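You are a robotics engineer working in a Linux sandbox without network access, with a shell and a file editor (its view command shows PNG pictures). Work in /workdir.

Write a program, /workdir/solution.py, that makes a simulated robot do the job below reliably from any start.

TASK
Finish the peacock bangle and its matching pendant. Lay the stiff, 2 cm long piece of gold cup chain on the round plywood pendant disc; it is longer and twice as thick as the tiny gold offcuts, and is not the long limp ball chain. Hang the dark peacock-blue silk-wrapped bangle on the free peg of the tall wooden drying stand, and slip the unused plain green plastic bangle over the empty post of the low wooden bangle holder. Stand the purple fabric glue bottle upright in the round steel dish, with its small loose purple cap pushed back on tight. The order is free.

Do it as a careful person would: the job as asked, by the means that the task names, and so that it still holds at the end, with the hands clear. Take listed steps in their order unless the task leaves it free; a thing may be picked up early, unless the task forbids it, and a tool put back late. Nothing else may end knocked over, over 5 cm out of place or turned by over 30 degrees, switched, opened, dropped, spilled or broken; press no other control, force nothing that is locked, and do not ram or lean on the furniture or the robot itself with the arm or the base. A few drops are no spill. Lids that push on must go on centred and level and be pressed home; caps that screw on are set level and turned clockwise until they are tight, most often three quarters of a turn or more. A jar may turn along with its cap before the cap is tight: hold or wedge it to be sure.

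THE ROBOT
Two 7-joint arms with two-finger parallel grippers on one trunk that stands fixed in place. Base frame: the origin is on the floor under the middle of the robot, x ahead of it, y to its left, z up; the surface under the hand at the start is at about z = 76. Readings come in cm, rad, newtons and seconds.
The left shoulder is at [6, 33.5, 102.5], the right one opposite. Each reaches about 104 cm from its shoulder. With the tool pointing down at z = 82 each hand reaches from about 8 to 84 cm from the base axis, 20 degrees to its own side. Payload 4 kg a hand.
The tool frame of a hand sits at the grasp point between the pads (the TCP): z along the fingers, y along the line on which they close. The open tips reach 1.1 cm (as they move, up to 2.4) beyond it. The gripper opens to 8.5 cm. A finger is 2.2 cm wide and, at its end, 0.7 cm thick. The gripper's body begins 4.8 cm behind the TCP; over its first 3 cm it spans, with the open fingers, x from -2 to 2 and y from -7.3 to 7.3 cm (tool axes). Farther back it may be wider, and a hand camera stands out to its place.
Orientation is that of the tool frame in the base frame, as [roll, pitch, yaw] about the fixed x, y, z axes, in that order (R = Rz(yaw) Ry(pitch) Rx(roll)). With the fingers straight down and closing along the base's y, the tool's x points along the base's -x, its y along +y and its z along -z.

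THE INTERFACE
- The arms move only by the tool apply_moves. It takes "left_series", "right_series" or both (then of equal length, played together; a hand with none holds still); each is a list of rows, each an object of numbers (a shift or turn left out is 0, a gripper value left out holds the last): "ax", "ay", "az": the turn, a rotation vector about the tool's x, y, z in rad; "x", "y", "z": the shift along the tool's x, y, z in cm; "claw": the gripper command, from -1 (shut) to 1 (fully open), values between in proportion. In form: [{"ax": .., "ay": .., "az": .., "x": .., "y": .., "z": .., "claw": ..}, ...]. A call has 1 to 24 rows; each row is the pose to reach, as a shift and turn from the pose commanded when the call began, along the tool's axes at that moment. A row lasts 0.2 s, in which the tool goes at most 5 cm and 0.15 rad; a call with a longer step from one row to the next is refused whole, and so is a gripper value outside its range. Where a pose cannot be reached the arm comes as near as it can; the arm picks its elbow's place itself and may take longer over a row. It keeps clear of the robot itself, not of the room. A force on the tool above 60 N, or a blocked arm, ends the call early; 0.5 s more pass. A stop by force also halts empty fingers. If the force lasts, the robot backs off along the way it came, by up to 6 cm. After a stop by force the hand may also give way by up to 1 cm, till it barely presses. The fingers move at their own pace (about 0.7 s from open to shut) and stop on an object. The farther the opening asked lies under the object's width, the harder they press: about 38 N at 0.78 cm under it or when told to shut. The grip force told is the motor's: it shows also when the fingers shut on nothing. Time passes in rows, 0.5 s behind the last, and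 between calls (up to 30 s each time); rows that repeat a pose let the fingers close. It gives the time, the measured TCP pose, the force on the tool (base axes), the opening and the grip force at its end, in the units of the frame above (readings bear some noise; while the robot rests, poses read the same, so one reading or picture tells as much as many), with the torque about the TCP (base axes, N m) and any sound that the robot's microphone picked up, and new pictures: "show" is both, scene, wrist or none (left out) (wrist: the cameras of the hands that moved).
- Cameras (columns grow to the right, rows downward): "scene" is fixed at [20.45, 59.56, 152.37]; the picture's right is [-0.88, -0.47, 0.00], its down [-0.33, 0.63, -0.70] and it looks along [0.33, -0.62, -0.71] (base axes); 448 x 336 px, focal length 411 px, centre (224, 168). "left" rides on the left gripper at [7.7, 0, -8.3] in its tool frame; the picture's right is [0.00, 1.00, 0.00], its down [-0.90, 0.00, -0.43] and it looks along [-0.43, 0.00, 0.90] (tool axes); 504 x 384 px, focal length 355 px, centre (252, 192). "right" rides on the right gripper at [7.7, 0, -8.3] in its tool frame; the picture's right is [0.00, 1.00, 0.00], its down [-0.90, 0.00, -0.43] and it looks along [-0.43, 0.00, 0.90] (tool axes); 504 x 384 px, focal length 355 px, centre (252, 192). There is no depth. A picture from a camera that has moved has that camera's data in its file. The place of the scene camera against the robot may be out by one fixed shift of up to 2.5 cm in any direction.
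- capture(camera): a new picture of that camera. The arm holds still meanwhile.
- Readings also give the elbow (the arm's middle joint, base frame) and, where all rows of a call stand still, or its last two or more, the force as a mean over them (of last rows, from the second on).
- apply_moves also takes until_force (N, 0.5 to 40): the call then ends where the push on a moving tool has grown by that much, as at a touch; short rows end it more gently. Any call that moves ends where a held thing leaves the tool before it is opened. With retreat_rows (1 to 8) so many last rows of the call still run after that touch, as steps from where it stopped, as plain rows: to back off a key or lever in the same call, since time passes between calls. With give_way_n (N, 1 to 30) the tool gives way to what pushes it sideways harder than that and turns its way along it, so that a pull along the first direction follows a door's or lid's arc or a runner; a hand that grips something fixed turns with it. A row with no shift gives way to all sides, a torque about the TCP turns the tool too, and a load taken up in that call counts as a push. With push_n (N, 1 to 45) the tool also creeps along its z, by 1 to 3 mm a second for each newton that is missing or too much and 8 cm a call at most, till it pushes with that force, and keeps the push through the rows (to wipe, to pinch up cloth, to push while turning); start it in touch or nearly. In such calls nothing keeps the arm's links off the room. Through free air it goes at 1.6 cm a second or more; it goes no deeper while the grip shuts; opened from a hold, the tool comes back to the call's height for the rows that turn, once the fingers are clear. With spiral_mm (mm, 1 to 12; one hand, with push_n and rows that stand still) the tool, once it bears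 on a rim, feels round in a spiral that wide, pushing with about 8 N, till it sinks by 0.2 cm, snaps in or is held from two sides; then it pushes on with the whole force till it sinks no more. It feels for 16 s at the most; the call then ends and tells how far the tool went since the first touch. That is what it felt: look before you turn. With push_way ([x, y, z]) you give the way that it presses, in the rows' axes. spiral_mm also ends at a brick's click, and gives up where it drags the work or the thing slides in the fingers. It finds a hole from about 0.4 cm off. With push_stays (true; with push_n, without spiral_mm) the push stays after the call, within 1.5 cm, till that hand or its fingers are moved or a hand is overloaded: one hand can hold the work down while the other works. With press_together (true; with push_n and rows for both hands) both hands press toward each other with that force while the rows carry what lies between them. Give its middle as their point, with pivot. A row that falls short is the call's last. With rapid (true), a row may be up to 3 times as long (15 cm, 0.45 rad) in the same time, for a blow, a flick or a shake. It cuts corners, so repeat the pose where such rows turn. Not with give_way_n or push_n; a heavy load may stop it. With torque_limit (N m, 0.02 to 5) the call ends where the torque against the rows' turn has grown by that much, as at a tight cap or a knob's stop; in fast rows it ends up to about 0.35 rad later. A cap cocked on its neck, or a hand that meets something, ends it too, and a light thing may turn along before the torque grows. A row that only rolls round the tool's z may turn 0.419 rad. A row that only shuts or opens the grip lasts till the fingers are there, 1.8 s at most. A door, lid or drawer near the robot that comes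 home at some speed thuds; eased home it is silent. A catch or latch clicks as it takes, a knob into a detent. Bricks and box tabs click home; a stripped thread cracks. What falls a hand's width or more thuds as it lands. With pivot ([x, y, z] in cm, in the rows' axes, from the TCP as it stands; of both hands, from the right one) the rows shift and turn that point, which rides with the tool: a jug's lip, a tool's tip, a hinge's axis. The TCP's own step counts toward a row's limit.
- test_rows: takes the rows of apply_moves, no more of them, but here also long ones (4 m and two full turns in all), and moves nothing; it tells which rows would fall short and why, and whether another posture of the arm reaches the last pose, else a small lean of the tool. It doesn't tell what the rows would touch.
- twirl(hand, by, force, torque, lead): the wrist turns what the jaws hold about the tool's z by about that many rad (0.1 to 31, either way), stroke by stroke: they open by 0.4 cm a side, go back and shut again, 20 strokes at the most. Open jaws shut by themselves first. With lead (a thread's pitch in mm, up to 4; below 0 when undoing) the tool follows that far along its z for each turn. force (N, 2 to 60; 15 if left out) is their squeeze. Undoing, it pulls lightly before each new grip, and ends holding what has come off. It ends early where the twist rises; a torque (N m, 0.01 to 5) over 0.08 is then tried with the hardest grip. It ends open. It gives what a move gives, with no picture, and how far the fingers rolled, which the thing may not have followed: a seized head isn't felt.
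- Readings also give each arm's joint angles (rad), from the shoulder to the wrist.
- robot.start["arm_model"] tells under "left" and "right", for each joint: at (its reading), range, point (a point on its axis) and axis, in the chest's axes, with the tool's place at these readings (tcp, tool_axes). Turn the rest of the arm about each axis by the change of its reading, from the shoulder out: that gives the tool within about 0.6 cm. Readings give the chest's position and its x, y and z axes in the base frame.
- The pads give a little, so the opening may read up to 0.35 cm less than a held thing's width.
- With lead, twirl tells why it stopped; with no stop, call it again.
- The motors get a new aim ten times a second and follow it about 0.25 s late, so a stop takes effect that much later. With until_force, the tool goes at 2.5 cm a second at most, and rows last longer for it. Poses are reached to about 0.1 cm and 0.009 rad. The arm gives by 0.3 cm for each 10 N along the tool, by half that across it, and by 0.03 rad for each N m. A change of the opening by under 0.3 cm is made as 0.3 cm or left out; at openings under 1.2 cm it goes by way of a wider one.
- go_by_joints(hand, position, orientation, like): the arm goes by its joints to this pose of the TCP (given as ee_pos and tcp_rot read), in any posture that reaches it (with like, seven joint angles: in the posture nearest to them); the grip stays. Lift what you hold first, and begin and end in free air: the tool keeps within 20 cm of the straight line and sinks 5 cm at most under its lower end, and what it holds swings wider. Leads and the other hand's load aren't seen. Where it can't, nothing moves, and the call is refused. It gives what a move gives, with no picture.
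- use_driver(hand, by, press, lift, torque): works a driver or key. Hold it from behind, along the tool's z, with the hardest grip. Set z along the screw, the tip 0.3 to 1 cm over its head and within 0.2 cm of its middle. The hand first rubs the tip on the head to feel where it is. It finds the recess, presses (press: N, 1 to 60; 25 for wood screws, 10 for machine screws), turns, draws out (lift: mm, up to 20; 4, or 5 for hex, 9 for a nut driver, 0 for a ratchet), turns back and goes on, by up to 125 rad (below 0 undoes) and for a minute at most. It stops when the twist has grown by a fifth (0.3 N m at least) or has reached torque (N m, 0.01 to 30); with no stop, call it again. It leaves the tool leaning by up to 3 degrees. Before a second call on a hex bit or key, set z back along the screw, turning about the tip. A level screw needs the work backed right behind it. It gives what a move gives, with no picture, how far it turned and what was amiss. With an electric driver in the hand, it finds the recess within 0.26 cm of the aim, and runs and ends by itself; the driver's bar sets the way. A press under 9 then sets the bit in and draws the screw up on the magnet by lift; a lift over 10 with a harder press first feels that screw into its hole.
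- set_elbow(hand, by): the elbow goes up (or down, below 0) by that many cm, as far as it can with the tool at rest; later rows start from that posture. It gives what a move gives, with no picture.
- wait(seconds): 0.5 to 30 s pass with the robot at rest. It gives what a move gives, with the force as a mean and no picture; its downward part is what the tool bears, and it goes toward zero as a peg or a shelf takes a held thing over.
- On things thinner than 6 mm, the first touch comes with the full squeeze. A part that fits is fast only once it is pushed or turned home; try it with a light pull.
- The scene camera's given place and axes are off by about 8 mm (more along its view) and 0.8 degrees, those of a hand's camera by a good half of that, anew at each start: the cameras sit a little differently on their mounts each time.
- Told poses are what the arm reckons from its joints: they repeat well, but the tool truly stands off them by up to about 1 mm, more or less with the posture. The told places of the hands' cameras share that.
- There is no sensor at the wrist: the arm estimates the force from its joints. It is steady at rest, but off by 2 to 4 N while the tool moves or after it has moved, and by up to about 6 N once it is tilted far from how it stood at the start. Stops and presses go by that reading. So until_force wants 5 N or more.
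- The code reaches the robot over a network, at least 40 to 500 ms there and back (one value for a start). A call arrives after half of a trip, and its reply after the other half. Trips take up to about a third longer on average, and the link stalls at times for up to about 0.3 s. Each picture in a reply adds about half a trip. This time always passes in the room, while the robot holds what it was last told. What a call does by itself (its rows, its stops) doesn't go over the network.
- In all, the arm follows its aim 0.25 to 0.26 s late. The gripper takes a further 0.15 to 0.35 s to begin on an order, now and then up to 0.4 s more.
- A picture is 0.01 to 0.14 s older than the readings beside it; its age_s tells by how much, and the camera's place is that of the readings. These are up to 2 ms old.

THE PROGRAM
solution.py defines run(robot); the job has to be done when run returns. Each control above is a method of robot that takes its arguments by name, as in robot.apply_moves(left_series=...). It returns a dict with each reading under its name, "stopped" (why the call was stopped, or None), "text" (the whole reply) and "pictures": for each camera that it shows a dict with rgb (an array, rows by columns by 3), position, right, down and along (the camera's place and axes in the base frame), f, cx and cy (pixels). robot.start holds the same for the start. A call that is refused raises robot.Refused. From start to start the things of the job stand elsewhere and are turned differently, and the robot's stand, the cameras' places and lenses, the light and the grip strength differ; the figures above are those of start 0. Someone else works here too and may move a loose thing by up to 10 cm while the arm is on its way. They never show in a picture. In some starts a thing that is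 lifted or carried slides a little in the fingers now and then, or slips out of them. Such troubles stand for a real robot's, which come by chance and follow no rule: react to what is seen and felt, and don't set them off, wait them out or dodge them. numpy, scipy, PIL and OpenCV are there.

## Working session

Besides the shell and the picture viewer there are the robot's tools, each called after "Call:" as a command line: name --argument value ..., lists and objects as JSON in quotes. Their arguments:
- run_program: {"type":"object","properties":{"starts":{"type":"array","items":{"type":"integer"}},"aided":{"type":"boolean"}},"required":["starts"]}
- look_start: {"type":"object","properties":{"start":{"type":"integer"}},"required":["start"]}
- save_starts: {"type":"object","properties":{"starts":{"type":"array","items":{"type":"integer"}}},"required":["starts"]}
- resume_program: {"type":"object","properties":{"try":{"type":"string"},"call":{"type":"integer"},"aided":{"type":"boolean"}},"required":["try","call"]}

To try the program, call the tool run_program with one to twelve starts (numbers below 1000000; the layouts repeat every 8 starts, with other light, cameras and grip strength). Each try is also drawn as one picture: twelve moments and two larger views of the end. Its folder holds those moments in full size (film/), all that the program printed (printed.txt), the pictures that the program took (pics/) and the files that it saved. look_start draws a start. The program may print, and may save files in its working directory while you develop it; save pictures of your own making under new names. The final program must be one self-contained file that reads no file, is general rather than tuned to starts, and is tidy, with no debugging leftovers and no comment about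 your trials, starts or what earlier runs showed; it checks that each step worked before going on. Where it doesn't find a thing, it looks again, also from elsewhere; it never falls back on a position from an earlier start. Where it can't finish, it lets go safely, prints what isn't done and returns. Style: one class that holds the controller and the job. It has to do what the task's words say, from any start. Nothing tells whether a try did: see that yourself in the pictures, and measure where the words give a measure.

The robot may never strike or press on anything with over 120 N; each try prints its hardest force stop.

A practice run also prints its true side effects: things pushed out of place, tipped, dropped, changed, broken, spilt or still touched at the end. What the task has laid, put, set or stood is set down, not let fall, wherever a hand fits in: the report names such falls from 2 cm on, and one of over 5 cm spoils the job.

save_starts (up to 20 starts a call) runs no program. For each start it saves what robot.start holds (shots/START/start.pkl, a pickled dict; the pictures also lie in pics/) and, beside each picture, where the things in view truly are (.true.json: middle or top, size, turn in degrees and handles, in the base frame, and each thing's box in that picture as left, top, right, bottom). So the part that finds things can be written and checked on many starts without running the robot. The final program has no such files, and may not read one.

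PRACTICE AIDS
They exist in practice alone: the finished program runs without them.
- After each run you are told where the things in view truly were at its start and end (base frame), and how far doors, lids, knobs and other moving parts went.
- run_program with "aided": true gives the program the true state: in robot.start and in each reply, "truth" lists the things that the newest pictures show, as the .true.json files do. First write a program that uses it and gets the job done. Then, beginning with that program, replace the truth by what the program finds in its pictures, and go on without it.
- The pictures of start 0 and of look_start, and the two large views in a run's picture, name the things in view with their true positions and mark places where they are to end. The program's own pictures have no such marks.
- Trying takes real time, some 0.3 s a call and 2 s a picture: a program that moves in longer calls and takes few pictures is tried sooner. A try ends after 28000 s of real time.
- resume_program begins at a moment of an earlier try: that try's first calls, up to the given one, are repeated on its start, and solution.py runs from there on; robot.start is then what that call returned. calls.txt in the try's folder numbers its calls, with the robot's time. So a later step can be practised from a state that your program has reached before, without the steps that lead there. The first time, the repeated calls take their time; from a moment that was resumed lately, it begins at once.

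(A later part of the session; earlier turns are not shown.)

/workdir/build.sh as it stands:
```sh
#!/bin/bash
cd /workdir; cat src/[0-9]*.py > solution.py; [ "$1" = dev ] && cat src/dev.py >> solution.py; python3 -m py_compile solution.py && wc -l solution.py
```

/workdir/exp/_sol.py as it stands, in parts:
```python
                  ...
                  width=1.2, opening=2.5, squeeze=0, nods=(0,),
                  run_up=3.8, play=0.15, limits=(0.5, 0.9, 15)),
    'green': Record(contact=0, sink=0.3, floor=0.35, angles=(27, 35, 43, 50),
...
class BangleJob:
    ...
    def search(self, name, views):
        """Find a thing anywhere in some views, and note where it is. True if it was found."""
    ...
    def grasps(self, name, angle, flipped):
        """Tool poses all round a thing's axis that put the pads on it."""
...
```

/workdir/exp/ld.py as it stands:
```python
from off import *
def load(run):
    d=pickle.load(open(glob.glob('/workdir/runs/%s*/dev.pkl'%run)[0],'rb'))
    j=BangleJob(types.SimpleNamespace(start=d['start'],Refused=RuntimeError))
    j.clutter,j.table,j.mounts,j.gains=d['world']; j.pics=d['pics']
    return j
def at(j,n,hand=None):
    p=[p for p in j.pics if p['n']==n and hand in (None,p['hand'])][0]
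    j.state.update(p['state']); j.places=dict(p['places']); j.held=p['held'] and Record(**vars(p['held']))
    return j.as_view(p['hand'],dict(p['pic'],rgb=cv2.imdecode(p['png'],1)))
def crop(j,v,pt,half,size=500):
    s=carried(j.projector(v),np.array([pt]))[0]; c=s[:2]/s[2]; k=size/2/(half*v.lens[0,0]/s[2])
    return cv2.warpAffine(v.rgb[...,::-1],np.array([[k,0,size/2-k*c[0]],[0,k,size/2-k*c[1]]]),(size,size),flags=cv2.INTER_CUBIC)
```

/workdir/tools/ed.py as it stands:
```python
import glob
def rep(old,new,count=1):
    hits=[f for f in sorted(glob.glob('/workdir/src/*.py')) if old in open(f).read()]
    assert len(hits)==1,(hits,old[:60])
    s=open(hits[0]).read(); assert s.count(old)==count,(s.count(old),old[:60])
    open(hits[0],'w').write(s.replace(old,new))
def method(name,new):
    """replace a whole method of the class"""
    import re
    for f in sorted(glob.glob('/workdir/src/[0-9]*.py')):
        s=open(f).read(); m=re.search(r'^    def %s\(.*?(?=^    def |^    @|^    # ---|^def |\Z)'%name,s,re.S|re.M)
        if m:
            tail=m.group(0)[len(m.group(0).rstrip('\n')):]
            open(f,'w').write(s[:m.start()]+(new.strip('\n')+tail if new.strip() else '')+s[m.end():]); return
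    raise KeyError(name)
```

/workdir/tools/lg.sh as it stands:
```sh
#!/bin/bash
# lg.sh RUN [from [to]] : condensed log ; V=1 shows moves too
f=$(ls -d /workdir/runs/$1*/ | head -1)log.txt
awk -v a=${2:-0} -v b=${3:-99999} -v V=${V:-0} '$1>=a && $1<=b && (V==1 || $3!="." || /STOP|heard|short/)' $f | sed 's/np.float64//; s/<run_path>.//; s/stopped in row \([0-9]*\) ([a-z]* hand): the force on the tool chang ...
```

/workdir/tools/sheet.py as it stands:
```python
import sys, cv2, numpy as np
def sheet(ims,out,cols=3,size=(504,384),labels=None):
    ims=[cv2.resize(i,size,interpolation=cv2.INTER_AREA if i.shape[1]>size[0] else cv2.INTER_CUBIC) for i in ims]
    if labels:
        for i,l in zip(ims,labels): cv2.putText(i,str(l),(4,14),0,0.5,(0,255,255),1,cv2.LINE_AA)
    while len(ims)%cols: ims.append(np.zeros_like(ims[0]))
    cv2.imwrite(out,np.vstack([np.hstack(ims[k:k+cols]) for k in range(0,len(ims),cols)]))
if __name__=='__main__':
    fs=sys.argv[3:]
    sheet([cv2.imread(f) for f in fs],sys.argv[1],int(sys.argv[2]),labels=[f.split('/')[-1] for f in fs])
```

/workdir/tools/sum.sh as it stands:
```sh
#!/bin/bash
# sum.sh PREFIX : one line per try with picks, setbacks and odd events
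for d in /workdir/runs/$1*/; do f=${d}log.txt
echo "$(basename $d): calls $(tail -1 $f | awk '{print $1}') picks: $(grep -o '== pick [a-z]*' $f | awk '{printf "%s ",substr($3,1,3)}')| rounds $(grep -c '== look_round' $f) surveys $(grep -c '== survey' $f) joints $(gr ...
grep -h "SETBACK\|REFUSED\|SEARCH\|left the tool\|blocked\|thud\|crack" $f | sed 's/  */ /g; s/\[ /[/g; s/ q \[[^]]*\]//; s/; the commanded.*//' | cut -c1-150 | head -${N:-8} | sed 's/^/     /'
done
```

View /workdir/view/a.png

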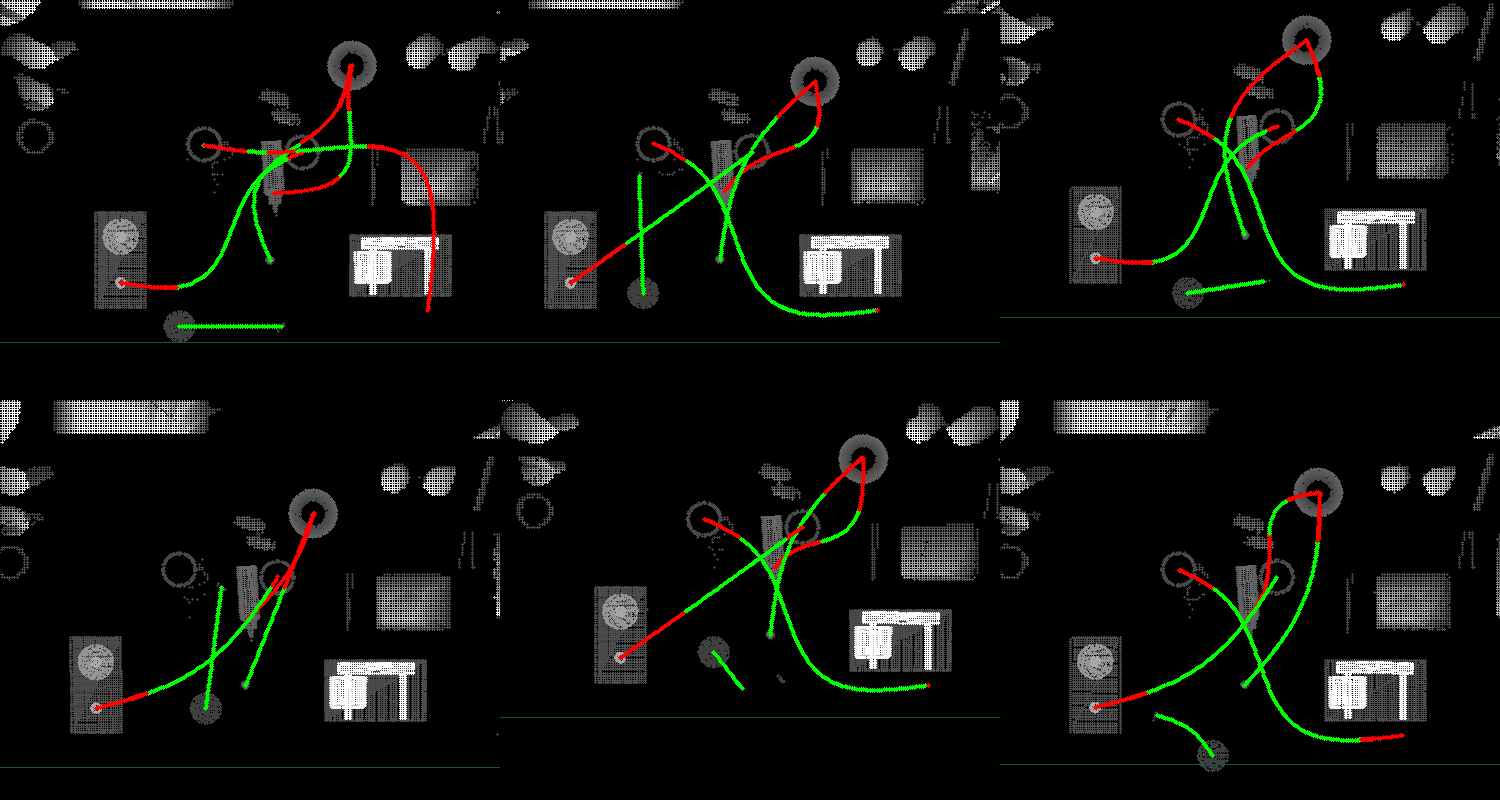

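```bash
cd /workdir; python3 - <<'E'
import sys; sys.path.insert(0,'tools')
from ed import *
rep("run_up=3.8, play=0.15","run_up=4.1, play=0.15")
E
./build.sh dev
```

```text
1604 solution.py
```

Call:
run_program --starts '[32,33,34,35,36,37,38,39]'

```text
start 32: the program ran to its end; ended at 503 s after 251 calls; force stops 0; side effects: none; picture: runs/030_start32/film.png
truly, at the start (base frame, cm): gold cup chain middle [38.6, -6.3, 76.2], turned -48.0 degrees; plywood pendant disc middle [38.7, 14.1, 76.1], turned 116.0 degrees; peacock silk bangle middle [75.1, 9.2, 76.6], turned -90.0 degrees; drying peg top [50.0, -35.5, 92.7], turned -90.0 degrees; plastic bangle middle [73.5, -10.4, 76.6], turned -90.0 degrees; front bangle post top [47.4, 26.0, 77.4], turned -90.0 degrees; fabric glue bottle middle [68.2, -4.7, 77.9], turned 94.0 degrees; steel dish middle [91.0, -20.3, 77.6], turned 58.0 degrees; beaded silk bangle middle [48.2, -24.5, 89.7], turned -90.0 degrees; beaded silk bangle middle [50.6, -24.5, 89.7], turned -90.0 degrees; beaded silk bangle middle [53.0, -24.5, 89.7], turned -90.0 degrees; drying stand middle [51.0, -30.0, 84.7], turned -90.0 degrees; plastic bangle middle [56.5, 26.1, 82.9], turned -18.0 degrees; plastic bangle middle [56.7, 25.8, 81.7], turned -36.0 degrees; plastic bangle middle [56.6, 26.0, 80.5], turned -54.0 degrees; plastic bangle middle [56.4, 25.8, 79.3], turned -72.0 degrees
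truly, at the end (base frame, cm): gold cup chain middle [38.7, 14.1, 76.5], turned -30.0 degrees; plywood pendant disc middle [38.7, 14.1, 76.1], turned 116.0 degrees; peacock silk bangle middle [50.3, -35.5, 89.7], turned 94.0 degrees; drying peg top [50.0, -35.5, 92.7], turned -90.0 degrees; plastic bangle middle [47.2, 25.8, 78.0], turned -15.0 degrees; front bangle post top [47.4, 26.0, 77.4], turned -90.0 degrees; fabric glue bottle middle [91.3, -20.3, 84.0], turned -136.0 degrees; steel dish middle [91.1, -20.4, 77.6], turned 58.0 degrees; beaded silk bangle middle [48.2, -24.5, 89.7], turned -90.0 degrees; beaded silk bangle middle [50.6, -24.5, 89.7], turned -90.0 degrees; beaded silk bangle middle [53.0, -24.5, 89.7], turned -90.0 degrees; drying stand middle [51.0, -30.0, 84.7], turned -90.0 degrees; plastic bangle middle [56.4, 25.9, 82.9], turned -18.0 degrees; silk strand middle [63.7, 40.0, 76.1]
truly, parts that move: tweezer leg turns from 0 (shut) to 5 (open) degrees: -0 at the start, -0 to -0 on the way, -0 at the end; red stone drawer slides from 0 (shut) to 105 (open) mm: 0 at the start, 0 to 0 on the way, 0 at the end
The job is done.

start 33: the program ran to its end; ended at 461 s after 251 calls; force stops 0; side effects: none; picture: runs/030_start33/film.png
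truly, at the start (base frame, cm): plywood pendant disc middle [45.3, 21.4, 76.1], turned -78.0 degrees; peacock silk bangle middle [75.1, 19.2, 76.6], turned -90.0 degrees; drying peg top [50.0, -25.5, 92.7], turned -90.0 degrees; plastic bangle middle [73.5, -0.4, 76.6], turned -90.0 degrees; front bangle post top [47.4, 36.0, 77.4], turned -90.0 degrees; fabric glue bottle middle [68.2, 5.3, 77.9], turned 94.0 degrees; steel dish middle [87.7, -12.9, 77.6], turned 57.0 degrees; beaded silk bangle middle [48.2, -14.5, 89.7], turned -90.0 degrees; beaded silk bangle middle [50.6, -14.5, 89.7], turned -90.0 degrees; beaded silk bangle middle [53.0, -14.5, 89.7], turned -90.0 degrees; drying stand middle [51.0, -20.0, 84.7], turned -90.0 degrees; glue cap middle [52.0, 6.0, 77.5], turned -90.0 degrees; tweezer leg middle [67.3, -15.0, 76.4], turned to -0.0 degrees (shut 0.0, open 5.0); tweezers middle [68.5, -14.4, 76.4], turned -2.0 degrees; oval stone middle [65.5, -29.3, 76.5], turned -83.0 degrees; stone tray middle [68.5, -27.5, 76.7], turned -90.0 degrees
truly, at the end (base frame, cm): gold cup chain middle [45.1, 21.2, 76.5], turned 165.0 degrees; plywood pendant disc middle [45.3, 21.3, 76.1], turned -78.0 degrees; peacock silk bangle middle [50.2, -25.5, 89.7], turned 91.0 degrees; drying peg top [50.0, -25.5, 92.7], turned -90.0 degrees; plastic bangle middle [47.2, 36.0, 78.0], turned -15.0 degrees; front bangle post top [47.4, 36.0, 77.4], turned -90.0 degrees; fabric glue bottle middle [87.7, -13.1, 84.0], turned -134.0 degrees; steel dish middle [87.7, -12.9, 77.6], turned 57.0 degrees; plastic bangle middle [56.5, 36.0, 82.9], turned -18.0 degrees; plastic bangle middle [56.6, 35.8, 81.7], turned -36.0 degrees; plastic bangle middle [56.5, 36.0, 80.5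], turned -54.0 degrees; plastic bangle middle [56.4, 35.8, 79.3], turned -72.0 degrees; bangle holder middle [52.0, 36.0, 80.6], turned -90.0 degrees; plastic bangle middle [56.6, 36.0, 78.1], turned -90.0 degrees; silk strand middle [63.7, 50.1, 76.1]
truly, parts that move: tweezer leg turns from 0 (shut) to 5 (open) degrees: -0 at the start, -0 to -0 on the way, -0 at the end; kitchen scale tare button slides from 0 (shut) to 2 (open) mm: -0 at the start, -0 to -0 on the way, -0 at the end; red stone drawer slides from 0 (shut) to 105 (open) mm: 0 at the start, 0 to 0 on the way, 0 at the end; gold trim drawer slides from 0 (shut) to 105 (open) mm: 0 at the start, 0 to 0 on the way, 0 at the end
The job is done.

start 34: the program ran to its end; ended at 481 s after 251 calls; force stops 0; side effects: none; picture: runs/030_start34/film.png
truly, at the start (base frame, cm): gold cup chain middle [47.8, -2.8, 76.2], turned 99.0 degrees; plywood pendant disc middle [45.4, 12.5, 76.1], turned -112.0 degrees; peacock silk bangle middle [80.1, 14.2, 76.6], turned -90.0 degrees; drying peg top [55.0, -30.5, 92.7], turned -90.0 degrees; plastic bangle middle [78.5, -5.4, 76.6], turned -90.0 degrees; front bangle post top [52.4, 31.0, 77.4], turned -90.0 degrees; fabric glue bottle middle [73.2, 0.3, 77.9], turned 94.0 degrees; steel dish middle [96.0, -11.2, 77.6], turned 163.0 degrees; beaded silk bangle middle [53.2, -19.5, 89.7], turned -90.0 degrees; beaded silk bangle middle [55.6, -19.5, 89.7], turned -90.0 degrees; beaded silk bangle middle [58.0, -19.5, 89.7], turned -90.0 degrees; drying stand middle [56.0, -25.0, 84.7], turned -90.0 degrees; plastic bangle middle [61.5, 31.1, 82.9], turned -18.0 degrees; plastic bangle middle [61.7, 30.8, 81.7], turned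 -36.0 degrees; plastic bangle middle [61.6, 31.0, 80.5], turned -54.0 degrees; plastic bangle middle [61.4, 30.8, 79.3], turned -72.0 degrees
truly, at the end (base frame, cm): gold cup chain middle [45.4, 12.5, 76.5], turned 150.0 degrees; plywood pendant disc middle [45.4, 12.6, 76.1], turned -112.0 degrees; peacock silk bangle middle [54.8, -30.5, 89.7], turned 92.0 degrees; drying peg top [55.0, -30.5, 92.7], turned -90.0 degrees; plastic bangle middle [52.2, 30.8, 78.0], turned -15.0 degrees; front bangle post top [52.4, 31.0, 77.4], turned -90.0 degrees; fabric glue bottle middle [96.0, -11.1, 84.0], turned -91.0 degrees; steel dish middle [96.0, -11.2, 77.6], turned 163.0 degrees; plastic bangle middle [61.4, 31.0, 82.9], turned -18.0 degrees; plastic bangle middle [61.6, 30.7, 81.7], turned -36.0 degrees; beaded silk bangle middle [53.2, -19.5, 89.7], turned -90.0 degrees; plastic bangle middle [61.5, 31.0, 80.5], turned -54.0 degrees; beaded silk bangle middle [55.6, -19.5, 89.7], turned -90.0 degrees
truly, parts that move: tweezer leg turns from 0 (shut) to 5 (open) degrees: -0 at the start, -0 to -0 on the way, -0 at the end
The job is done.

start 35: the program ran to its end; ended at 485 s after 252 calls; force stops 0; side effects: none; picture: runs/030_start35/film.png
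truly, at the start (base frame, cm): gold cup chain middle [36.8, 11.5, 76.2], turned 170.0 degrees; plywood pendant disc middle [47.7, 13.9, 76.1], turned 152.0 degrees; peacock silk bangle middle [75.1, 14.2, 76.6], turned -90.0 degrees; drying peg top [50.0, -30.5, 92.7], turned -90.0 degrees; plastic bangle middle [73.5, -5.4, 76.6], turned -90.0 degrees; front bangle post top [47.4, 31.0, 77.4], turned -90.0 degrees; fabric glue bottle middle [68.2, 0.3, 77.9], turned 94.0 degrees; steel dish middle [91.4, -18.2, 77.6], turned 161.0 degrees; beaded silk bangle middle [48.2, -19.5, 89.7], turned -90.0 degrees; beaded silk bangle middle [50.6, -19.5, 89.7], turned -90.0 degrees; beaded silk bangle middle [53.0, -19.5, 89.7], turned -90.0 degrees; plastic bangle middle [56.5, 31.1, 82.9], turned -18.0 degrees; plastic bangle middle [56.7, 30.8, 81.7], turned -36.0 degrees; plastic bangle middle [56.6, 31.0, 80.5], turned -54.0 degrees; plastic bangle middle [56.4, 30.8, 79.3], turned -72.0 degrees; glue cap middle [52.0, 1.0, 77.5], turned -90.0 degrees
truly, at the end (base frame, cm): gold cup chain middle [47.7, 13.9, 76.5], turned 150.0 degrees; plywood pendant disc middle [47.7, 13.9, 76.1], turned 152.0 degrees; peacock silk bangle middle [50.0, -30.6, 89.7], turned 92.0 degrees; drying peg top [50.0, -30.5, 92.7], turned -90.0 degrees; plastic bangle middle [47.3, 30.9, 78.0], turned -16.0 degrees; front bangle post top [47.4, 31.0, 77.4], turned -90.0 degrees; fabric glue bottle middle [91.5, -18.1, 84.0], turned -89.0 degrees; steel dish middle [91.5, -18.2, 77.6], turned 161.0 degrees; plastic bangle middle [56.4, 31.0, 82.9], turned -18.0 degrees; plastic bangle middle [56.6, 30.8, 81.7], turned -36.0 degrees; plastic bangle middle [56.5, 31.0, 80.5], turned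 -54.0 degrees; beaded silk bangle middle [48.2, -19.5, 89.7], turned -90.0 degrees; silk strand middle [63.6, 45.1, 76.1]; beaded silk bangle middle [50.6, -19.5, 89.7], turned -90.0 degrees; plastic bangle middle [56.4, 30.8, 79.3], turned -72.0 degrees; bangle holder middle [51.9, 31.0, 80.6], turned -90.0 degrees
truly, parts that move: tweezer leg turns from 0 (shut) to 5 (open) degrees: -0 at the start, -0 to -0 on the way, -0 at the end; red stone drawer slides from 0 (shut) to 105 (open) mm: 0 at the start, 0 to 0 on the way, 0 at the end; gold trim drawer slides from 0 (shut) to 105 (open) mm: 0 at the start, 0 to 0 on the way, 0 at the end
The job is done.

start 36: the program ran to its end; ended at 800 s after 460 calls; force stops 1, the hardest at 62 N; side effects: bangle green was dropped, not set down; picture: runs/030_start36/film.png
truly, at the start (base frame, cm): gold cup chain middle [66.4, 5.7, 76.2], turned 51.0 degrees; plywood pendant disc middle [42.3, 8.9, 76.1], turned -38.0 degrees; peacock silk bangle middle [70.1, 14.2, 76.6], turned -90.0 degrees; drying peg top [45.0, -30.5, 92.7], turned -90.0 degrees; plastic bangle middle [68.5, -5.4, 76.6], turned -90.0 degrees; front bangle post top [42.4, 31.0, 77.4], turned -90.0 degrees; fabric glue bottle middle [63.2, 0.3, 77.9], turned 94.0 degrees; steel dish middle [81.4, -12.5, 77.6], turned -84.0 degrees; beaded silk bangle middle [48.0, -19.5, 89.7], turned -90.0 degrees; beaded silk bangle middle [45.6, -19.5, 89.7], turned -90.0 degrees; beaded silk bangle middle [43.2, -19.5, 89.7], turned -90.0 degrees; drying stand middle [46.0, -25.0, 84.7], turned -90.0 degrees; tweezer leg middle [62.3, -20.0, 76.4], turned to -0.0 degrees (shut 0.0, open 5.0); tweezers middle [63.5, -19.4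, 76.4], turned -2.0 degrees; round stone middle [62.1, -28.0, 76.5], turned 35.0 degrees; round stone middle [62.7, -29.3, 76.5], turned -14.0 degrees
truly, at the end (base frame, cm): gold cup chain middle [42.2, 8.9, 76.5], turned -30.0 degrees; plywood pendant disc middle [42.3, 8.9, 76.1], turned -38.0 degrees; peacock silk bangle middle [45.5, -30.5, 89.7], turned -87.0 degrees; drying peg top [45.0, -30.5, 92.7], turned -90.0 degrees; plastic bangle middle [42.2, 33.9, 78.0], turned -22.0 degrees; front bangle post top [43.0, 32.7, 77.4], turned -90.0 degrees; fabric glue bottle middle [81.8, -12.6, 84.0], turned -135.0 degrees; steel dish middle [81.5, -12.6, 77.6], turned -84.0 degrees; plastic bangle middle [52.1, 32.8, 82.8], turned -17.0 degrees; plastic bangle middle [52.3, 32.6, 81.6], turned -35.0 degrees; plastic bangle middle [52.2, 32.8, 80.4], turned -53.0 degrees; silk strand middle [58.8, 45.3, 76.1]; plastic bangle middle [52.1, 32.6, 79.2], turned -71.0 degrees; bangle holder middle [47.6, 32.8, 80.5], turned -90.0 degrees; plastic bangle middle [52.2, 32.8, 78.0], turned -90.0 degrees; beaded silk bangle middle [43.2, -19.5, 89.7], turned -90.0 degrees
truly, parts that move: tweezer leg turns from 0 (shut) to 5 (open) degrees: -0 at the start, -0 to -0 on the way, -0 at the end; red stone drawer slides from 0 (shut) to 105 (open) mm: 0 at the start, 0 to 0 on the way, 0 at the end; gold trim drawer slides from 0 (shut) to 105 (open) mm: 0 at the start, 0 to 0 on the way, 0 at the end
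green bangle: it slipped out of the fingers
green bangle: the green bangle is not to be found
peacock bangle: the arm did not follow
peacock bangle: it found no way there; nothing moved
peacock bangle: it found no way there; nothing moved
peacock bangle: it slipped out of the fingers
The job is done.

start 37: the program ran to its end; ended at 502 s after 250 calls; force stops 0; side effects: none; picture: runs/030_start37/film.png
truly, at the start (base frame, cm): plywood pendant disc middle [50.1, 22.2, 76.1], turned -3.0 degrees; peacock silk bangle middle [80.1, 19.2, 76.6], turned -90.0 degrees; drying peg top [55.0, -25.5, 92.7], turned -90.0 degrees; plastic bangle middle [78.6, -0.4, 76.6], turned -90.0 degrees; front bangle post top [52.4, 36.0, 77.4], turned -90.0 degrees; fabric glue bottle middle [73.2, 5.3, 77.9], turned 94.0 degrees; steel dish middle [93.2, -8.5, 77.6], turned -83.0 degrees; beaded silk bangle middle [53.2, -14.5, 89.7], turned -90.0 degrees; beaded silk bangle middle [55.6, -14.5, 89.7], turned -90.0 degrees; beaded silk bangle middle [58.0, -14.5, 89.7], turned -90.0 degrees; drying stand middle [56.0, -20.0, 84.7], turned -90.0 degrees; glue cap middle [57.0, 6.0, 77.5], turned -90.0 degrees; round stone middle [72.1, -23.0, 76.5], turned 35.0 degrees; tweezer leg middle [72.3, -14.9, 76.4], turned to -0.0 degrees (shut 0.0, open 5.0); tweezers middle [73.5, -14.4, 76.4], turned -2.0 degrees; round stone middle [72.7, -24.3, 76.5], turned -14.0 degrees
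truly, at the end (base frame, cm): gold cup chain middle [50.2, 22.2, 76.5], turned 0.0 degrees; plywood pendant disc middle [50.1, 22.2, 76.1], turned -3.0 degrees; peacock silk bangle middle [54.8, -25.4, 89.7], turned 91.0 degrees; drying peg top [55.0, -25.5, 92.7], turned -90.0 degrees; plastic bangle middle [52.1, 36.0, 78.0], turned -16.0 degrees; front bangle post top [52.3, 36.0, 77.4], turned -90.0 degrees; fabric glue bottle middle [93.5, -8.6, 84.0], turned -91.0 degrees; steel dish middle [93.3, -8.5, 77.6], turned -83.0 degrees; plastic bangle middle [61.3, 35.9, 82.8], turned -18.0 degrees; plastic bangle middle [61.5, 35.7, 81.6], turned -36.0 degrees; plastic bangle middle [61.4, 36.0, 80.4], turned -54.0 degrees; bangle holder middle [56.9, 36.0, 80.5], turned -90.0 degrees; plastic bangle middle [61.3, 35.7, 79.2], turned -72.0 degrees; plastic bangle middle [61.4, 36.0, 78.0], turned -90.0 degrees
truly, parts that move: tweezer leg turns from 0 (shut) to 5 (open) degrees: -0 at the start, -0 to -0 on the way, -0 at the end; red stone drawer slides from 0 (shut) to 105 (open) mm: 0 at the start, 0 to 0 on the way, 0 at the end
The job is done.

start 38: the program ran to its end; ended at 508 s after 272 calls; force stops 0; side effects: none; picture: runs/030_start38/film.png
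truly, at the start (base frame, cm): gold cup chain middle [48.1, -6.2, 76.2], turned -139.0 degrees; plywood pendant disc middle [53.5, 7.3, 76.1], turned -8.0 degrees; peacock silk bangle middle [80.1, 9.2, 76.6], turned -90.0 degrees; drying peg top [55.0, -35.5, 92.7], turned -90.0 degrees; plastic bangle middle [78.6, -10.4, 76.6], turned -90.0 degrees; front bangle post top [52.4, 26.0, 77.4], turned -90.0 degrees; fabric glue bottle middle [73.2, -4.7, 77.9], turned 94.0 degrees; steel dish middle [92.3, -22.5, 77.6], turned -47.0 degrees; beaded silk bangle middle [53.2, -24.5, 89.7], turned -90.0 degrees; beaded silk bangle middle [55.6, -24.5, 89.7], turned -90.0 degrees; beaded silk bangle middle [58.0, -24.5, 89.7], turned -90.0 degrees; plastic bangle middle [61.5, 26.1, 82.9], turned -18.0 degrees; plastic bangle middle [61.7, 25.9, 81.7], turned -36.0 degrees; drying stand middle [56.0, -30.0, 84.7], turned -90.0 degrees; plastic bangle middle [61.6, 26.1, 80.5], turned -54.0 degrees; bangle holder middle [57.0, 26.0, 80.6], turned -90.0 degrees
truly, at the end (base frame, cm): plywood pendant disc middle [53.4, 7.3, 76.1], turned -8.0 degrees; peacock silk bangle middle [54.8, -35.6, 89.7], turned 89.0 degrees; drying peg top [55.0, -35.5, 92.7], turned -90.0 degrees; plastic bangle middle [52.3, 26.0, 78.0], turned -35.0 degrees; front bangle post top [52.4, 26.0, 77.4], turned -90.0 degrees; fabric glue bottle middle [92.3, -22.4, 84.0], turned -60.0 degrees; steel dish middle [92.4, -22.5, 77.6], turned -47.0 degrees; beaded silk bangle middle [53.2, -24.5, 89.7], turned -90.0 degrees; beaded silk bangle middle [55.6, -24.5, 89.7], turned -90.0 degrees; beaded silk bangle middle [58.0, -24.5, 89.7], turned -90.0 degrees; drying stand middle [56.0,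 -30.0, 84.7], turned -90.0 degrees
truly, parts that move: tweezer leg turns from 0 (shut) to 5 (open) degrees: -0 at the start, -0 to -0 on the way, -0 at the end
peacock bangle: it slipped out of the fingers
The job is done.

start 39: the program ran to its end; ended at 596 s after 332 calls; force stops 0; side effects: none; picture: runs/030_start39/film.png
truly, at the start (base frame, cm): gold cup chain middle [40.8, 18.7, 76.2], turned -19.0 degrees; plywood pendant disc middle [32.8, 7.4, 76.1], turned 166.0 degrees; peacock silk bangle middle [70.1, 14.2, 76.6], turned -90.0 degrees; drying peg top [45.0, -30.5, 92.7], turned -90.0 degrees; plastic bangle middle [68.5, -5.4, 76.6], turned -90.0 degrees; front bangle post top [42.4, 31.0, 77.4], turned -90.0 degrees; fabric glue bottle middle [63.2, 0.3, 77.9], turned 94.0 degrees; steel dish middle [85.5, -13.6, 77.6], turned -102.0 degrees; beaded silk bangle middle [43.2, -19.5, 89.7], turned -90.0 degrees; beaded silk bangle middle [45.6, -19.5, 89.7], turned -90.0 degrees; beaded silk bangle middle [48.0, -19.5, 89.7], turned -90.0 degrees; drying stand middle [46.0, -25.0, 84.7], turned -90.0 degrees; plastic bangle middle [51.5, 31.1, 82.9], turned -18.0 degrees; glue cap middle [47.0, 1.0, 77.5], turned -90.0 degrees; plastic bangle middle [51.7, 30.8, 81.7], turned -36.0 degrees; plastic bangle middle [51.6, 31.0, 80.5], turned -54.0 degrees
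truly, at the end (base frame, cm): gold cup chain middle [32.9, 7.3, 76.5], turned -45.0 degrees; plywood pendant disc middle [32.9, 7.5, 76.1], turned 166.0 degrees; peacock silk bangle middle [45.9, -30.5, 89.7], turned 93.0 degrees; drying peg top [45.0, -30.5, 92.7], turned -90.0 degrees; plastic bangle middle [42.2, 30.8, 78.0], turned -15.0 degrees; front bangle post top [42.4, 30.9, 77.4], turned -90.0 degrees; fabric glue bottle middle [85.9, -14.1, 84.0], turned -135.0 degrees; steel dish middle [85.6, -13.7, 77.6], turned -102.0 degrees; plastic bangle middle [51.4, 31.0, 82.9], turned -18.0 degrees; plastic bangle middle [51.6, 30.7, 81.7], turned -36.0 degrees; silk strand middle [58.7, 45.1, 76.1]; plastic bangle middle [51.5, 31.0, 80.5], turned -54.0 degrees; plastic bangle middle [51.4, 30.7, 79.3], turned -72.0 degrees; beaded silk bangle middle [43.2, -19.5, 89.7], turned -90.0 degrees; beaded silk bangle middle [45.6, -19.5, 89.7], turned -90.0 degrees; bangle holder middle [47.0, 30.9, 80.6], turned -90.0 degrees
truly, parts that move: tweezer leg turns from 0 (shut) to 5 (open) degrees: -0 at the start, -0 to -0 on the way, -0 at the end; red stone drawer slides from 0 (shut) to 105 (open) mm: 0 at the start, 0 to 0 on the way, 0 at the end; gold trim drawer slides from 0 (shut) to 105 (open) mm: 0 at the start, 0 to 0 on the way, 0 at the end
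peacock bangle: the arm did not follow
peacock bangle: it found no way there; nothing moved
peacock bangle: it found no way there; nothing moved
The job is done.
```

```bash
cd /workdir; N=14 tools/sum.sh 030; V=1 W=190 tools/lg.sh 030_start36 160 190 | sed 's/{.until_force.: \([0-9]*\)}/u\1/'
```

```text
030_start32: calls 251 picks: bot cap gre pea cha | rounds 2 surveys 1 joints 0 76.00
030_start33: calls 251 picks: bot cap gre pea cha | rounds 2 surveys 1 joints 1 75.94
030_start34: calls 251 picks: bot cap gre pea cha | rounds 2 surveys 1 joints 0 76.01
030_start35: calls 252 picks: bot cap gre pea cha | rounds 2 surveys 1 joints 0 75.97
030_start36: calls 460 picks: bot cap gre pea pea pea cha | rounds 6 surveys 2 joints 3 76.04
     178 326 . r 20 {'until_force': 8} [41.91 30.37 87.72] hd60 t47 w0.00 g16.8 F [0 0 2] e132 STOP stopped in row 4 (right hand): the held thing left the 
     178 326 SETBACK green bangle it slipped out of the fingers
     198 366 SEARCH green not found
     264 451 SEARCH green not found
     264 451 SETBACK green bangle the green bangle is not to be found
     293 526 SETBACK peacock bangle the arm did not follow
     317 536 REFUSED go_by_joints it found no way there; nothing moved
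     317 536 SETBACK peacock bangle it found no way there; nothing moved
     341 547 REFUSED go_by_joints it found no way there; nothing moved
     341 547 SETBACK peacock bangle it found no way there; nothing moved
     375 630 . l 21 [42.22 -6.07 83.37] hd-22 t37 w4.68 g0.1 F [1 0 0] e134 STOP stopped in row 11 (left hand): the held thing left the tool
     375 630 SETBACK peacock bangle it slipped out of the fingers
030_start37: calls 250 picks: bot cap gre pea cha | rounds 2 surveys 1 joints 0 76.00
030_start38: calls 272 picks: bot cap gre pea pea cha | rounds 3 surveys 1 joints 0 76.00
     193 354 . l 5 [79.51 9.52 81.7 ] hd-15 t43 w4.74 g0.1 F [4 0 -1] e127 STOP stopped in row 5 (left hand): the held thing left the tool
     193 354 SETBACK peacock bangle it slipped out of the fingers
030_start39: calls 332 picks: bot cap gre pea pea cha | rounds 3 surveys 1 joints 2 75.99
     203 401 SETBACK peacock bangle the arm did not follow
     225 411 REFUSED go_by_joints it found no way there; nothing moved
     225 411 SETBACK peacock bangle it found no way there; nothing moved
     248 422 REFUSED go_by_joints it found no way there; nothing moved
     248 422 SETBACK peacock bangle it found no way there; nothing moved
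160 287 . r 5 [63.42 -3.92 85.8] hd-15 t35 w8.53 g0.0 F [0 -1 0] q [1. 0.8 0.5 1.6 0.3 0.5 -1.2] e131 
161 287 FIT green [68.48 -5.29 76.64] ax [0. 0. 1.] d [-0.02 0.02 0.] 0deg m0.93 v1.00 c0.00
162 288 . r 4 [65.65 -4.53 82.49] hd-15 t35 w8.53 g0.1 F [-1 -1 1] q [0.9 0.9 0.5 1.5 0.3 0.4 -1.2] e129 
163 292 . r 12 u10 [68.42 -5.28 78.45] hd-15 t35 w8.53 g0.0 F [-1 0 1] q [0.9 1. 0.5 1.5 0.3 0.4 -1.2] e125 
164 292 FIT green [68.44 -5.29 76.64] ax [0. 0. 1.] d [-0.05 0. 0.] 0deg m0.88 v0.95 c0.01
165 293 . r 3 [68.37 -5.26 78.42] hd-15 t35 w8.53 g0.1 F [0 0 0] q [0.9 1. 0.4 1.5 0.3 0.4 -1.2] e126 
166 295 . r 6 [68.37 -5.25 78.45] hd-15 t35 w6.79 g28.9 F [0 0 1] q [0.9 1. 0.4 1.5 0.3 0.4 -1.2] e126 
166 295 == lift 
166 295 == shed_threads 
167 299 . r 14 [66.48 -4.73 82.14] hd-15 t84 w6.79 g28.1 F [-1 -2 0] q [1.6 1.8 1.4 1.7 -0. 0.1 -1.8] e91 
169 305 . r 13 [68.39 -5.24 80.43] hd-15 t35 w6.79 g28.1 F [0 -2 0] q [0.8 0.9 0.4 1.4 0.3 0.4 -1.2] e127 
170 306 . r 3 [68.33 -5.28 81.47] hd-14 t35 w6.79 g28.0 F [0 -2 0] q [0.8 0.9 0.4 1.5 0.3 0.4 -1.2] e128 
171 306 FIT green slid [68.44 -5.31 79.52] ax [-0.01 -0.01 1.] d [-0.05 0.01 0.13] 0deg m0.88 v0.95 c0.00
171 306 FIT green turned [68.42 -5.3 79.55] ax [-0.04 0. 1.] d [-0.05 0.01 0.1] 2deg m0.89 v0.94 c0.00
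171 306 == put green
173 316 . r 21 [51.01 9.46 81.87] hd29 t33 w6.79 g28.2 F [-1 -1 1] q [1. 0.7 0.2 1.8 0.5 0.1 -0.9] e134 
174 321 . r 22 [42.2 30.49 92.85] hd60 t47 w6.76 g26.5 F [0 0 2] q [1. 0.7 -0.1 1.6 0.7 0.1 -0.7] e135 
175 322 . r 3 [42.17 30.37 89.97] hd60 t47 w6.76 g26.7 F [0 0 3] q [1.1 0.7 0.1 1.6 0.6 -0. -0.7] e134 
176 322 FIT green slid [42.53 30.97 88.39] ax [-0.1 -0.18 0.98] d [0.35 -0. -0.07] 0deg m0.64 v0.89 c0.01
176 322 FIT green turned [42.47 30.85 88.39] ax [-0.15 -0.26 0.95] d [0.27 0. -0.17] 6deg m0.65 v0.87 c0.01
176 322 FIT holder [46.88 31.04 80.59] ax [1. 0.02 0.] d [-0.16 0.17 0.] 0deg m0.94 v0.67 c0.02
177 324 . r 3 [41.89 30.41 89.54] hd60 t47 w6.76 g26.2 F [0 0 1] q [1.1 0.7 0.1 1.6 0.6 -0.1 -0.7] e133 
177 324 == bring_in green
178 326 . r 20 u8 [41.91 30.37 87.72] hd60 t47 w0.00 g16.8 F [0 0 2] q [1.2 0.8 0.2 1.6 0.7 -0.1 -0.8] e132 STOP stopped in row 4 (right hand): the held thing left the tool; 
178 326 SETBACK green bangle it slipped out of the fingers
180 329 . r 13 [42.53 31.92 87.28] hd61 t53 w0.00 g21.9 F [0 0 3] q [1.3 0.8 0.4 1.7 0.6 -0.3 -0.7] e130 STOP stopped in row 7 (right hand): the force on the tool passed its limit at 62 N (t
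180 329 == look_round 
182 334 . r 21 [42.35 -6.14 112.09] hd45 t31 w0.00 g21.2 F [0 1 1] q [-0.1 -0. -0.7 1.8 -0.2 0.9 -0.1] e144 
183 339 . r 19 [41.99 -55.99 112.16] hd-30 t20 w0.00 g21.5 F [1 0 1] q [-0.7 0. -0.1 1.7 -0. 1.1 0.1] e144 
184 341 . l 1 [41.91 55.87 112.19] hd31 t20 w8.53 g0.0 F [1 0 0] q [0.5 -0. 1.1 1.7 0. 1.1 0.1] e145 
186 346 . l 21 [35.78 43.35 112.16] hd-58 t38 w8.53 g0.0 F [1 0 0] q [0.2 0.1 1.3 1.8 -0.7 1.7 2.1] e144 
187 347 . l 3 [35.5 42.74 112.28] hd-60 t40 w8.53 g0.2 F [2 1 -1] q [0.2 0.1 1.3 1.8 -0.7 1.7 2.2] e144 
188 349 . l 5 [35.47 42.78 104.38] hd-61 t40 w8.53 g0.1 F [0 0 0] q [0. 0.3 1.2 2. -0.8 1.6 2.5] e143 
```

View /workdir/runs/030_start36/film.png

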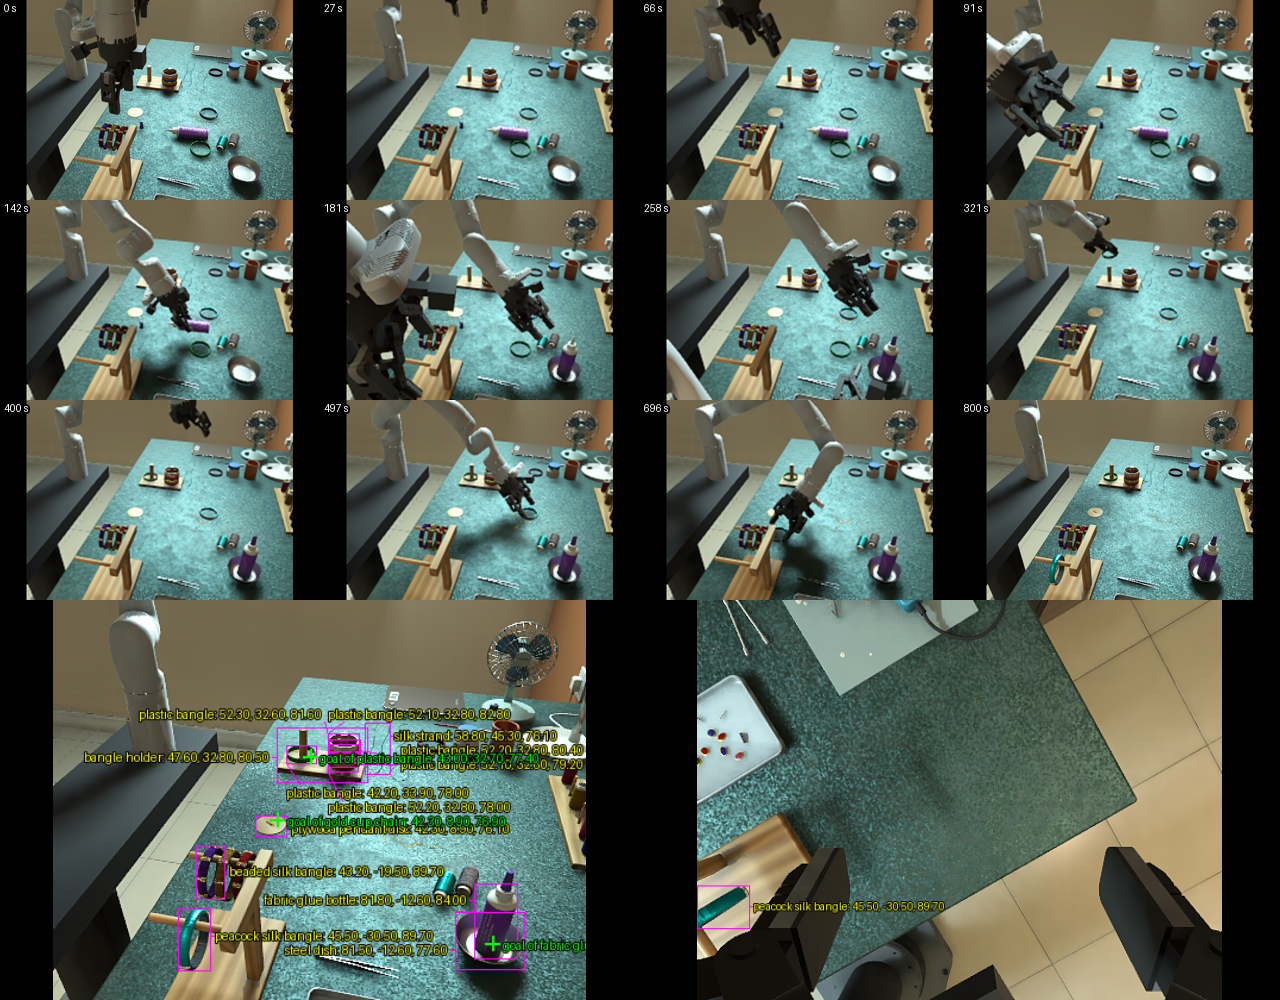

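```bash
cd /workdir; python3 tools/sheet.py view/a.png 3 runs/030_start36/fits/171_green* runs/030_start36/fits/176_green* runs/030_start35/fits/17[0-4]_green* | head -1; ls runs/030_start35/fits | grep green; for s in 32 33 34 35 37 38 39; do V=1 tools/lg.sh 030_start$s | awk '/== pick green/,/== pick peacock/' | grep " \. " | grep -o "w[0-9.]* g[0-9.]*" | tail -14 | head -12| tr '\n' ' ' | sed 's/w//g; s/ g/\//g'; echo; done
```

```text
155_green_r.jpg
158_green_r.jpg
165_green_r.jpg
171_green_r.jpg
175_green_r.jpg
179_green_r.jpg
8.36/0.1 6.80/33.6 6.80/34.3 6.80/34.2 6.80/33.7 6.80/34.1 6.80/34.0 6.80/33.9 6.80/34.5 6.80/34.2 6.80/34.4 6.80/34.0 
8.31/0.0 8.31/0.0 6.85/22.1 6.85/22.0 6.85/22.1 6.85/22.3 6.85/22.4 6.85/21.8 6.79/21.7 6.79/22.3 6.79/22.5 6.79/22.2 
8.28/0.1 6.84/22.6 6.84/22.4 6.84/22.4 6.84/22.2 6.84/22.5 6.84/22.0 6.84/22.6 6.84/22.1 6.84/22.0 6.84/22.5 6.84/22.5 
8.32/0.0 6.79/23.4 6.79/22.9 6.79/23.3 6.79/23.2 6.79/22.8 6.79/22.7 6.79/23.1 6.79/23.0 6.79/23.2 6.79/23.1 6.79/23.0 
8.32/0.0 6.84/36.8 6.84/36.4 6.84/36.9 6.84/36.3 6.84/36.7 6.84/36.0 6.84/36.6 6.84/36.8 6.84/36.3 6.84/36.5 6.80/36.2 
8.36/0.1 8.36/0.1 6.85/32.6 6.81/31.8 6.81/31.4 6.81/32.0 6.77/31.1 6.77/30.8 6.77/30.7 6.77/30.9 6.77/31.1 6.77/30.6 
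8.51/0.0 6.78/31.1 6.78/31.9 6.78/31.7 6.78/31.4 6.78/31.6 6.78/31.5 6.78/31.2 6.78/31.7 6.78/31.7 6.78/31.2 6.78/31.7 
```

View /workdir/view/a.png

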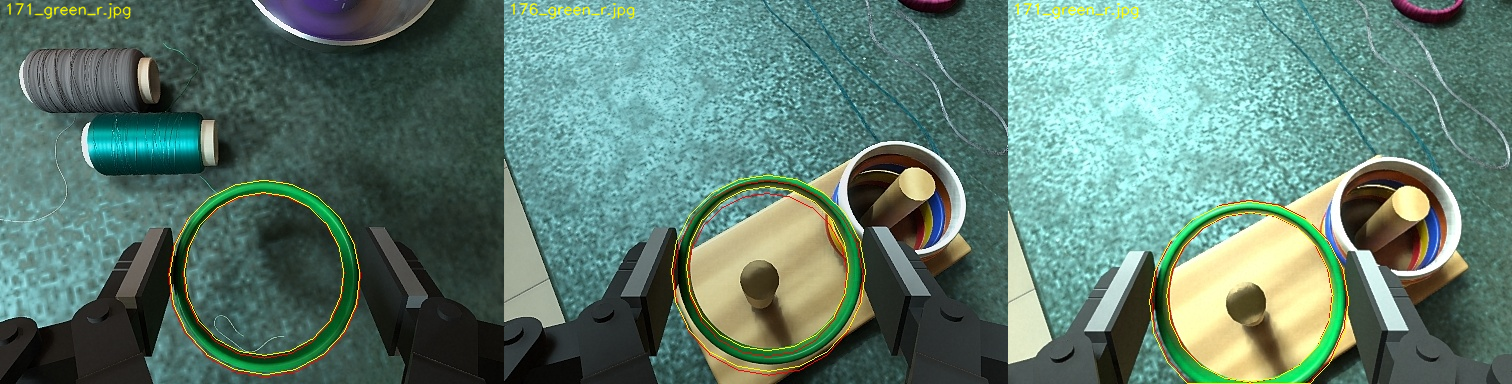

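```bash
cd /workdir; for d in runs/021_* runs/030_*; do echo -n "${d:5}: "; python3 - $d/log.txt <<'E'
import sys,re
out=[];last=None
for l in open(sys.argv[1]):
    m=re.search(r'FIT (\w+) slid .* d \[([^\]]*)\] .* m(-?[\d.]+)',l)
    if m:
        d=[float(x) for x in m.group(2).split()]
        s=('%s:'%m.group(1)[:3] if m.group(1)!=last else '')+('(%.1f,%.1f)'%(d[0],d[2]) if max(map(abs,d))>=.2 else '.')
        last=m.group(1); out.append((' ' if ':' in s else '')+s)
    m=re.search(r'== pick (\w+)',l)
    if m: cur=m.group(1)
    if 'left the tool' in l: out.append(' X'+cur[:3]); last=None
print(''.join(out)[:200])
E
done
```

```text
021_start24:  bot:.(-0.1,-0.3) cap:.. gre:..(0.1,-0.5) pea:..(-0.3,0.4)
021_start25:  bot:(0.3,-0.1). cap:. gre:..(-0.0,-0.4) pea:...
021_start26:  bot:(0.3,-0.4)(-0.4,0.2) cap:.. gre:.(0.1,-0.2)(-0.3,-0.1) pea:(0.2,0.1).. Xcha
021_start27:  bot:.. Xcap Xcap gre:..(-0.1,-0.2) Xpea Xpea pea:(0.3,0.2).. Xcha
021_start28:  bot:.(-0.3,0.2) cap:.. gre:..(-0.1,-0.3) Xpea Xpea Xpea Xpea
021_start29:  bot:.. cap:.. gre:..(-0.4,-0.1) pea:(-0.1,0.4)..
021_start30:  bot:(0.1,0.2). cap:.. gre:..(-0.3,-0.1) pea:(0.6,0.5).. Xcha Xcha
021_start31:  bot:(0.2,-0.1). cap:. gre:.(0.2,-0.1)(-0.1,-0.3) pea:(0.2,0.1)..
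030_start32:  bot:.(-0.1,-0.2) cap:.. gre:..(-0.1,-0.3) pea:.(-0.2,0.3)
030_start33:  bot:.. cap:.. gre:..(-0.2,-0.2) pea:(0.3,0.1).
030_start34:  bot:.. cap:. gre:.(0.2,-0.2)(0.0,-0.4) pea:(0.3,0.1).
030_start35:  bot:.. cap:. gre:..(-0.0,-0.3) pea:.(-0.1,0.3)
030_start36:  bot:(0.1,-0.2). cap:.. gre:.(0.3,-0.1) Xgre Xpea pea:.(-0.1,0.2)
030_start37:  bot:(0.2,-0.2). cap:.. gre:..(0.0,-0.4) pea:..
030_start38:  bot:.. cap:. gre:.(0.0,-0.2)(0.1,-0.2) Xpea pea:(0.3,0.0).
030_start39:  bot:(0.2,0.0). cap:. gre:..(-0.1,-0.2) pea:(0.3,0.1).
```

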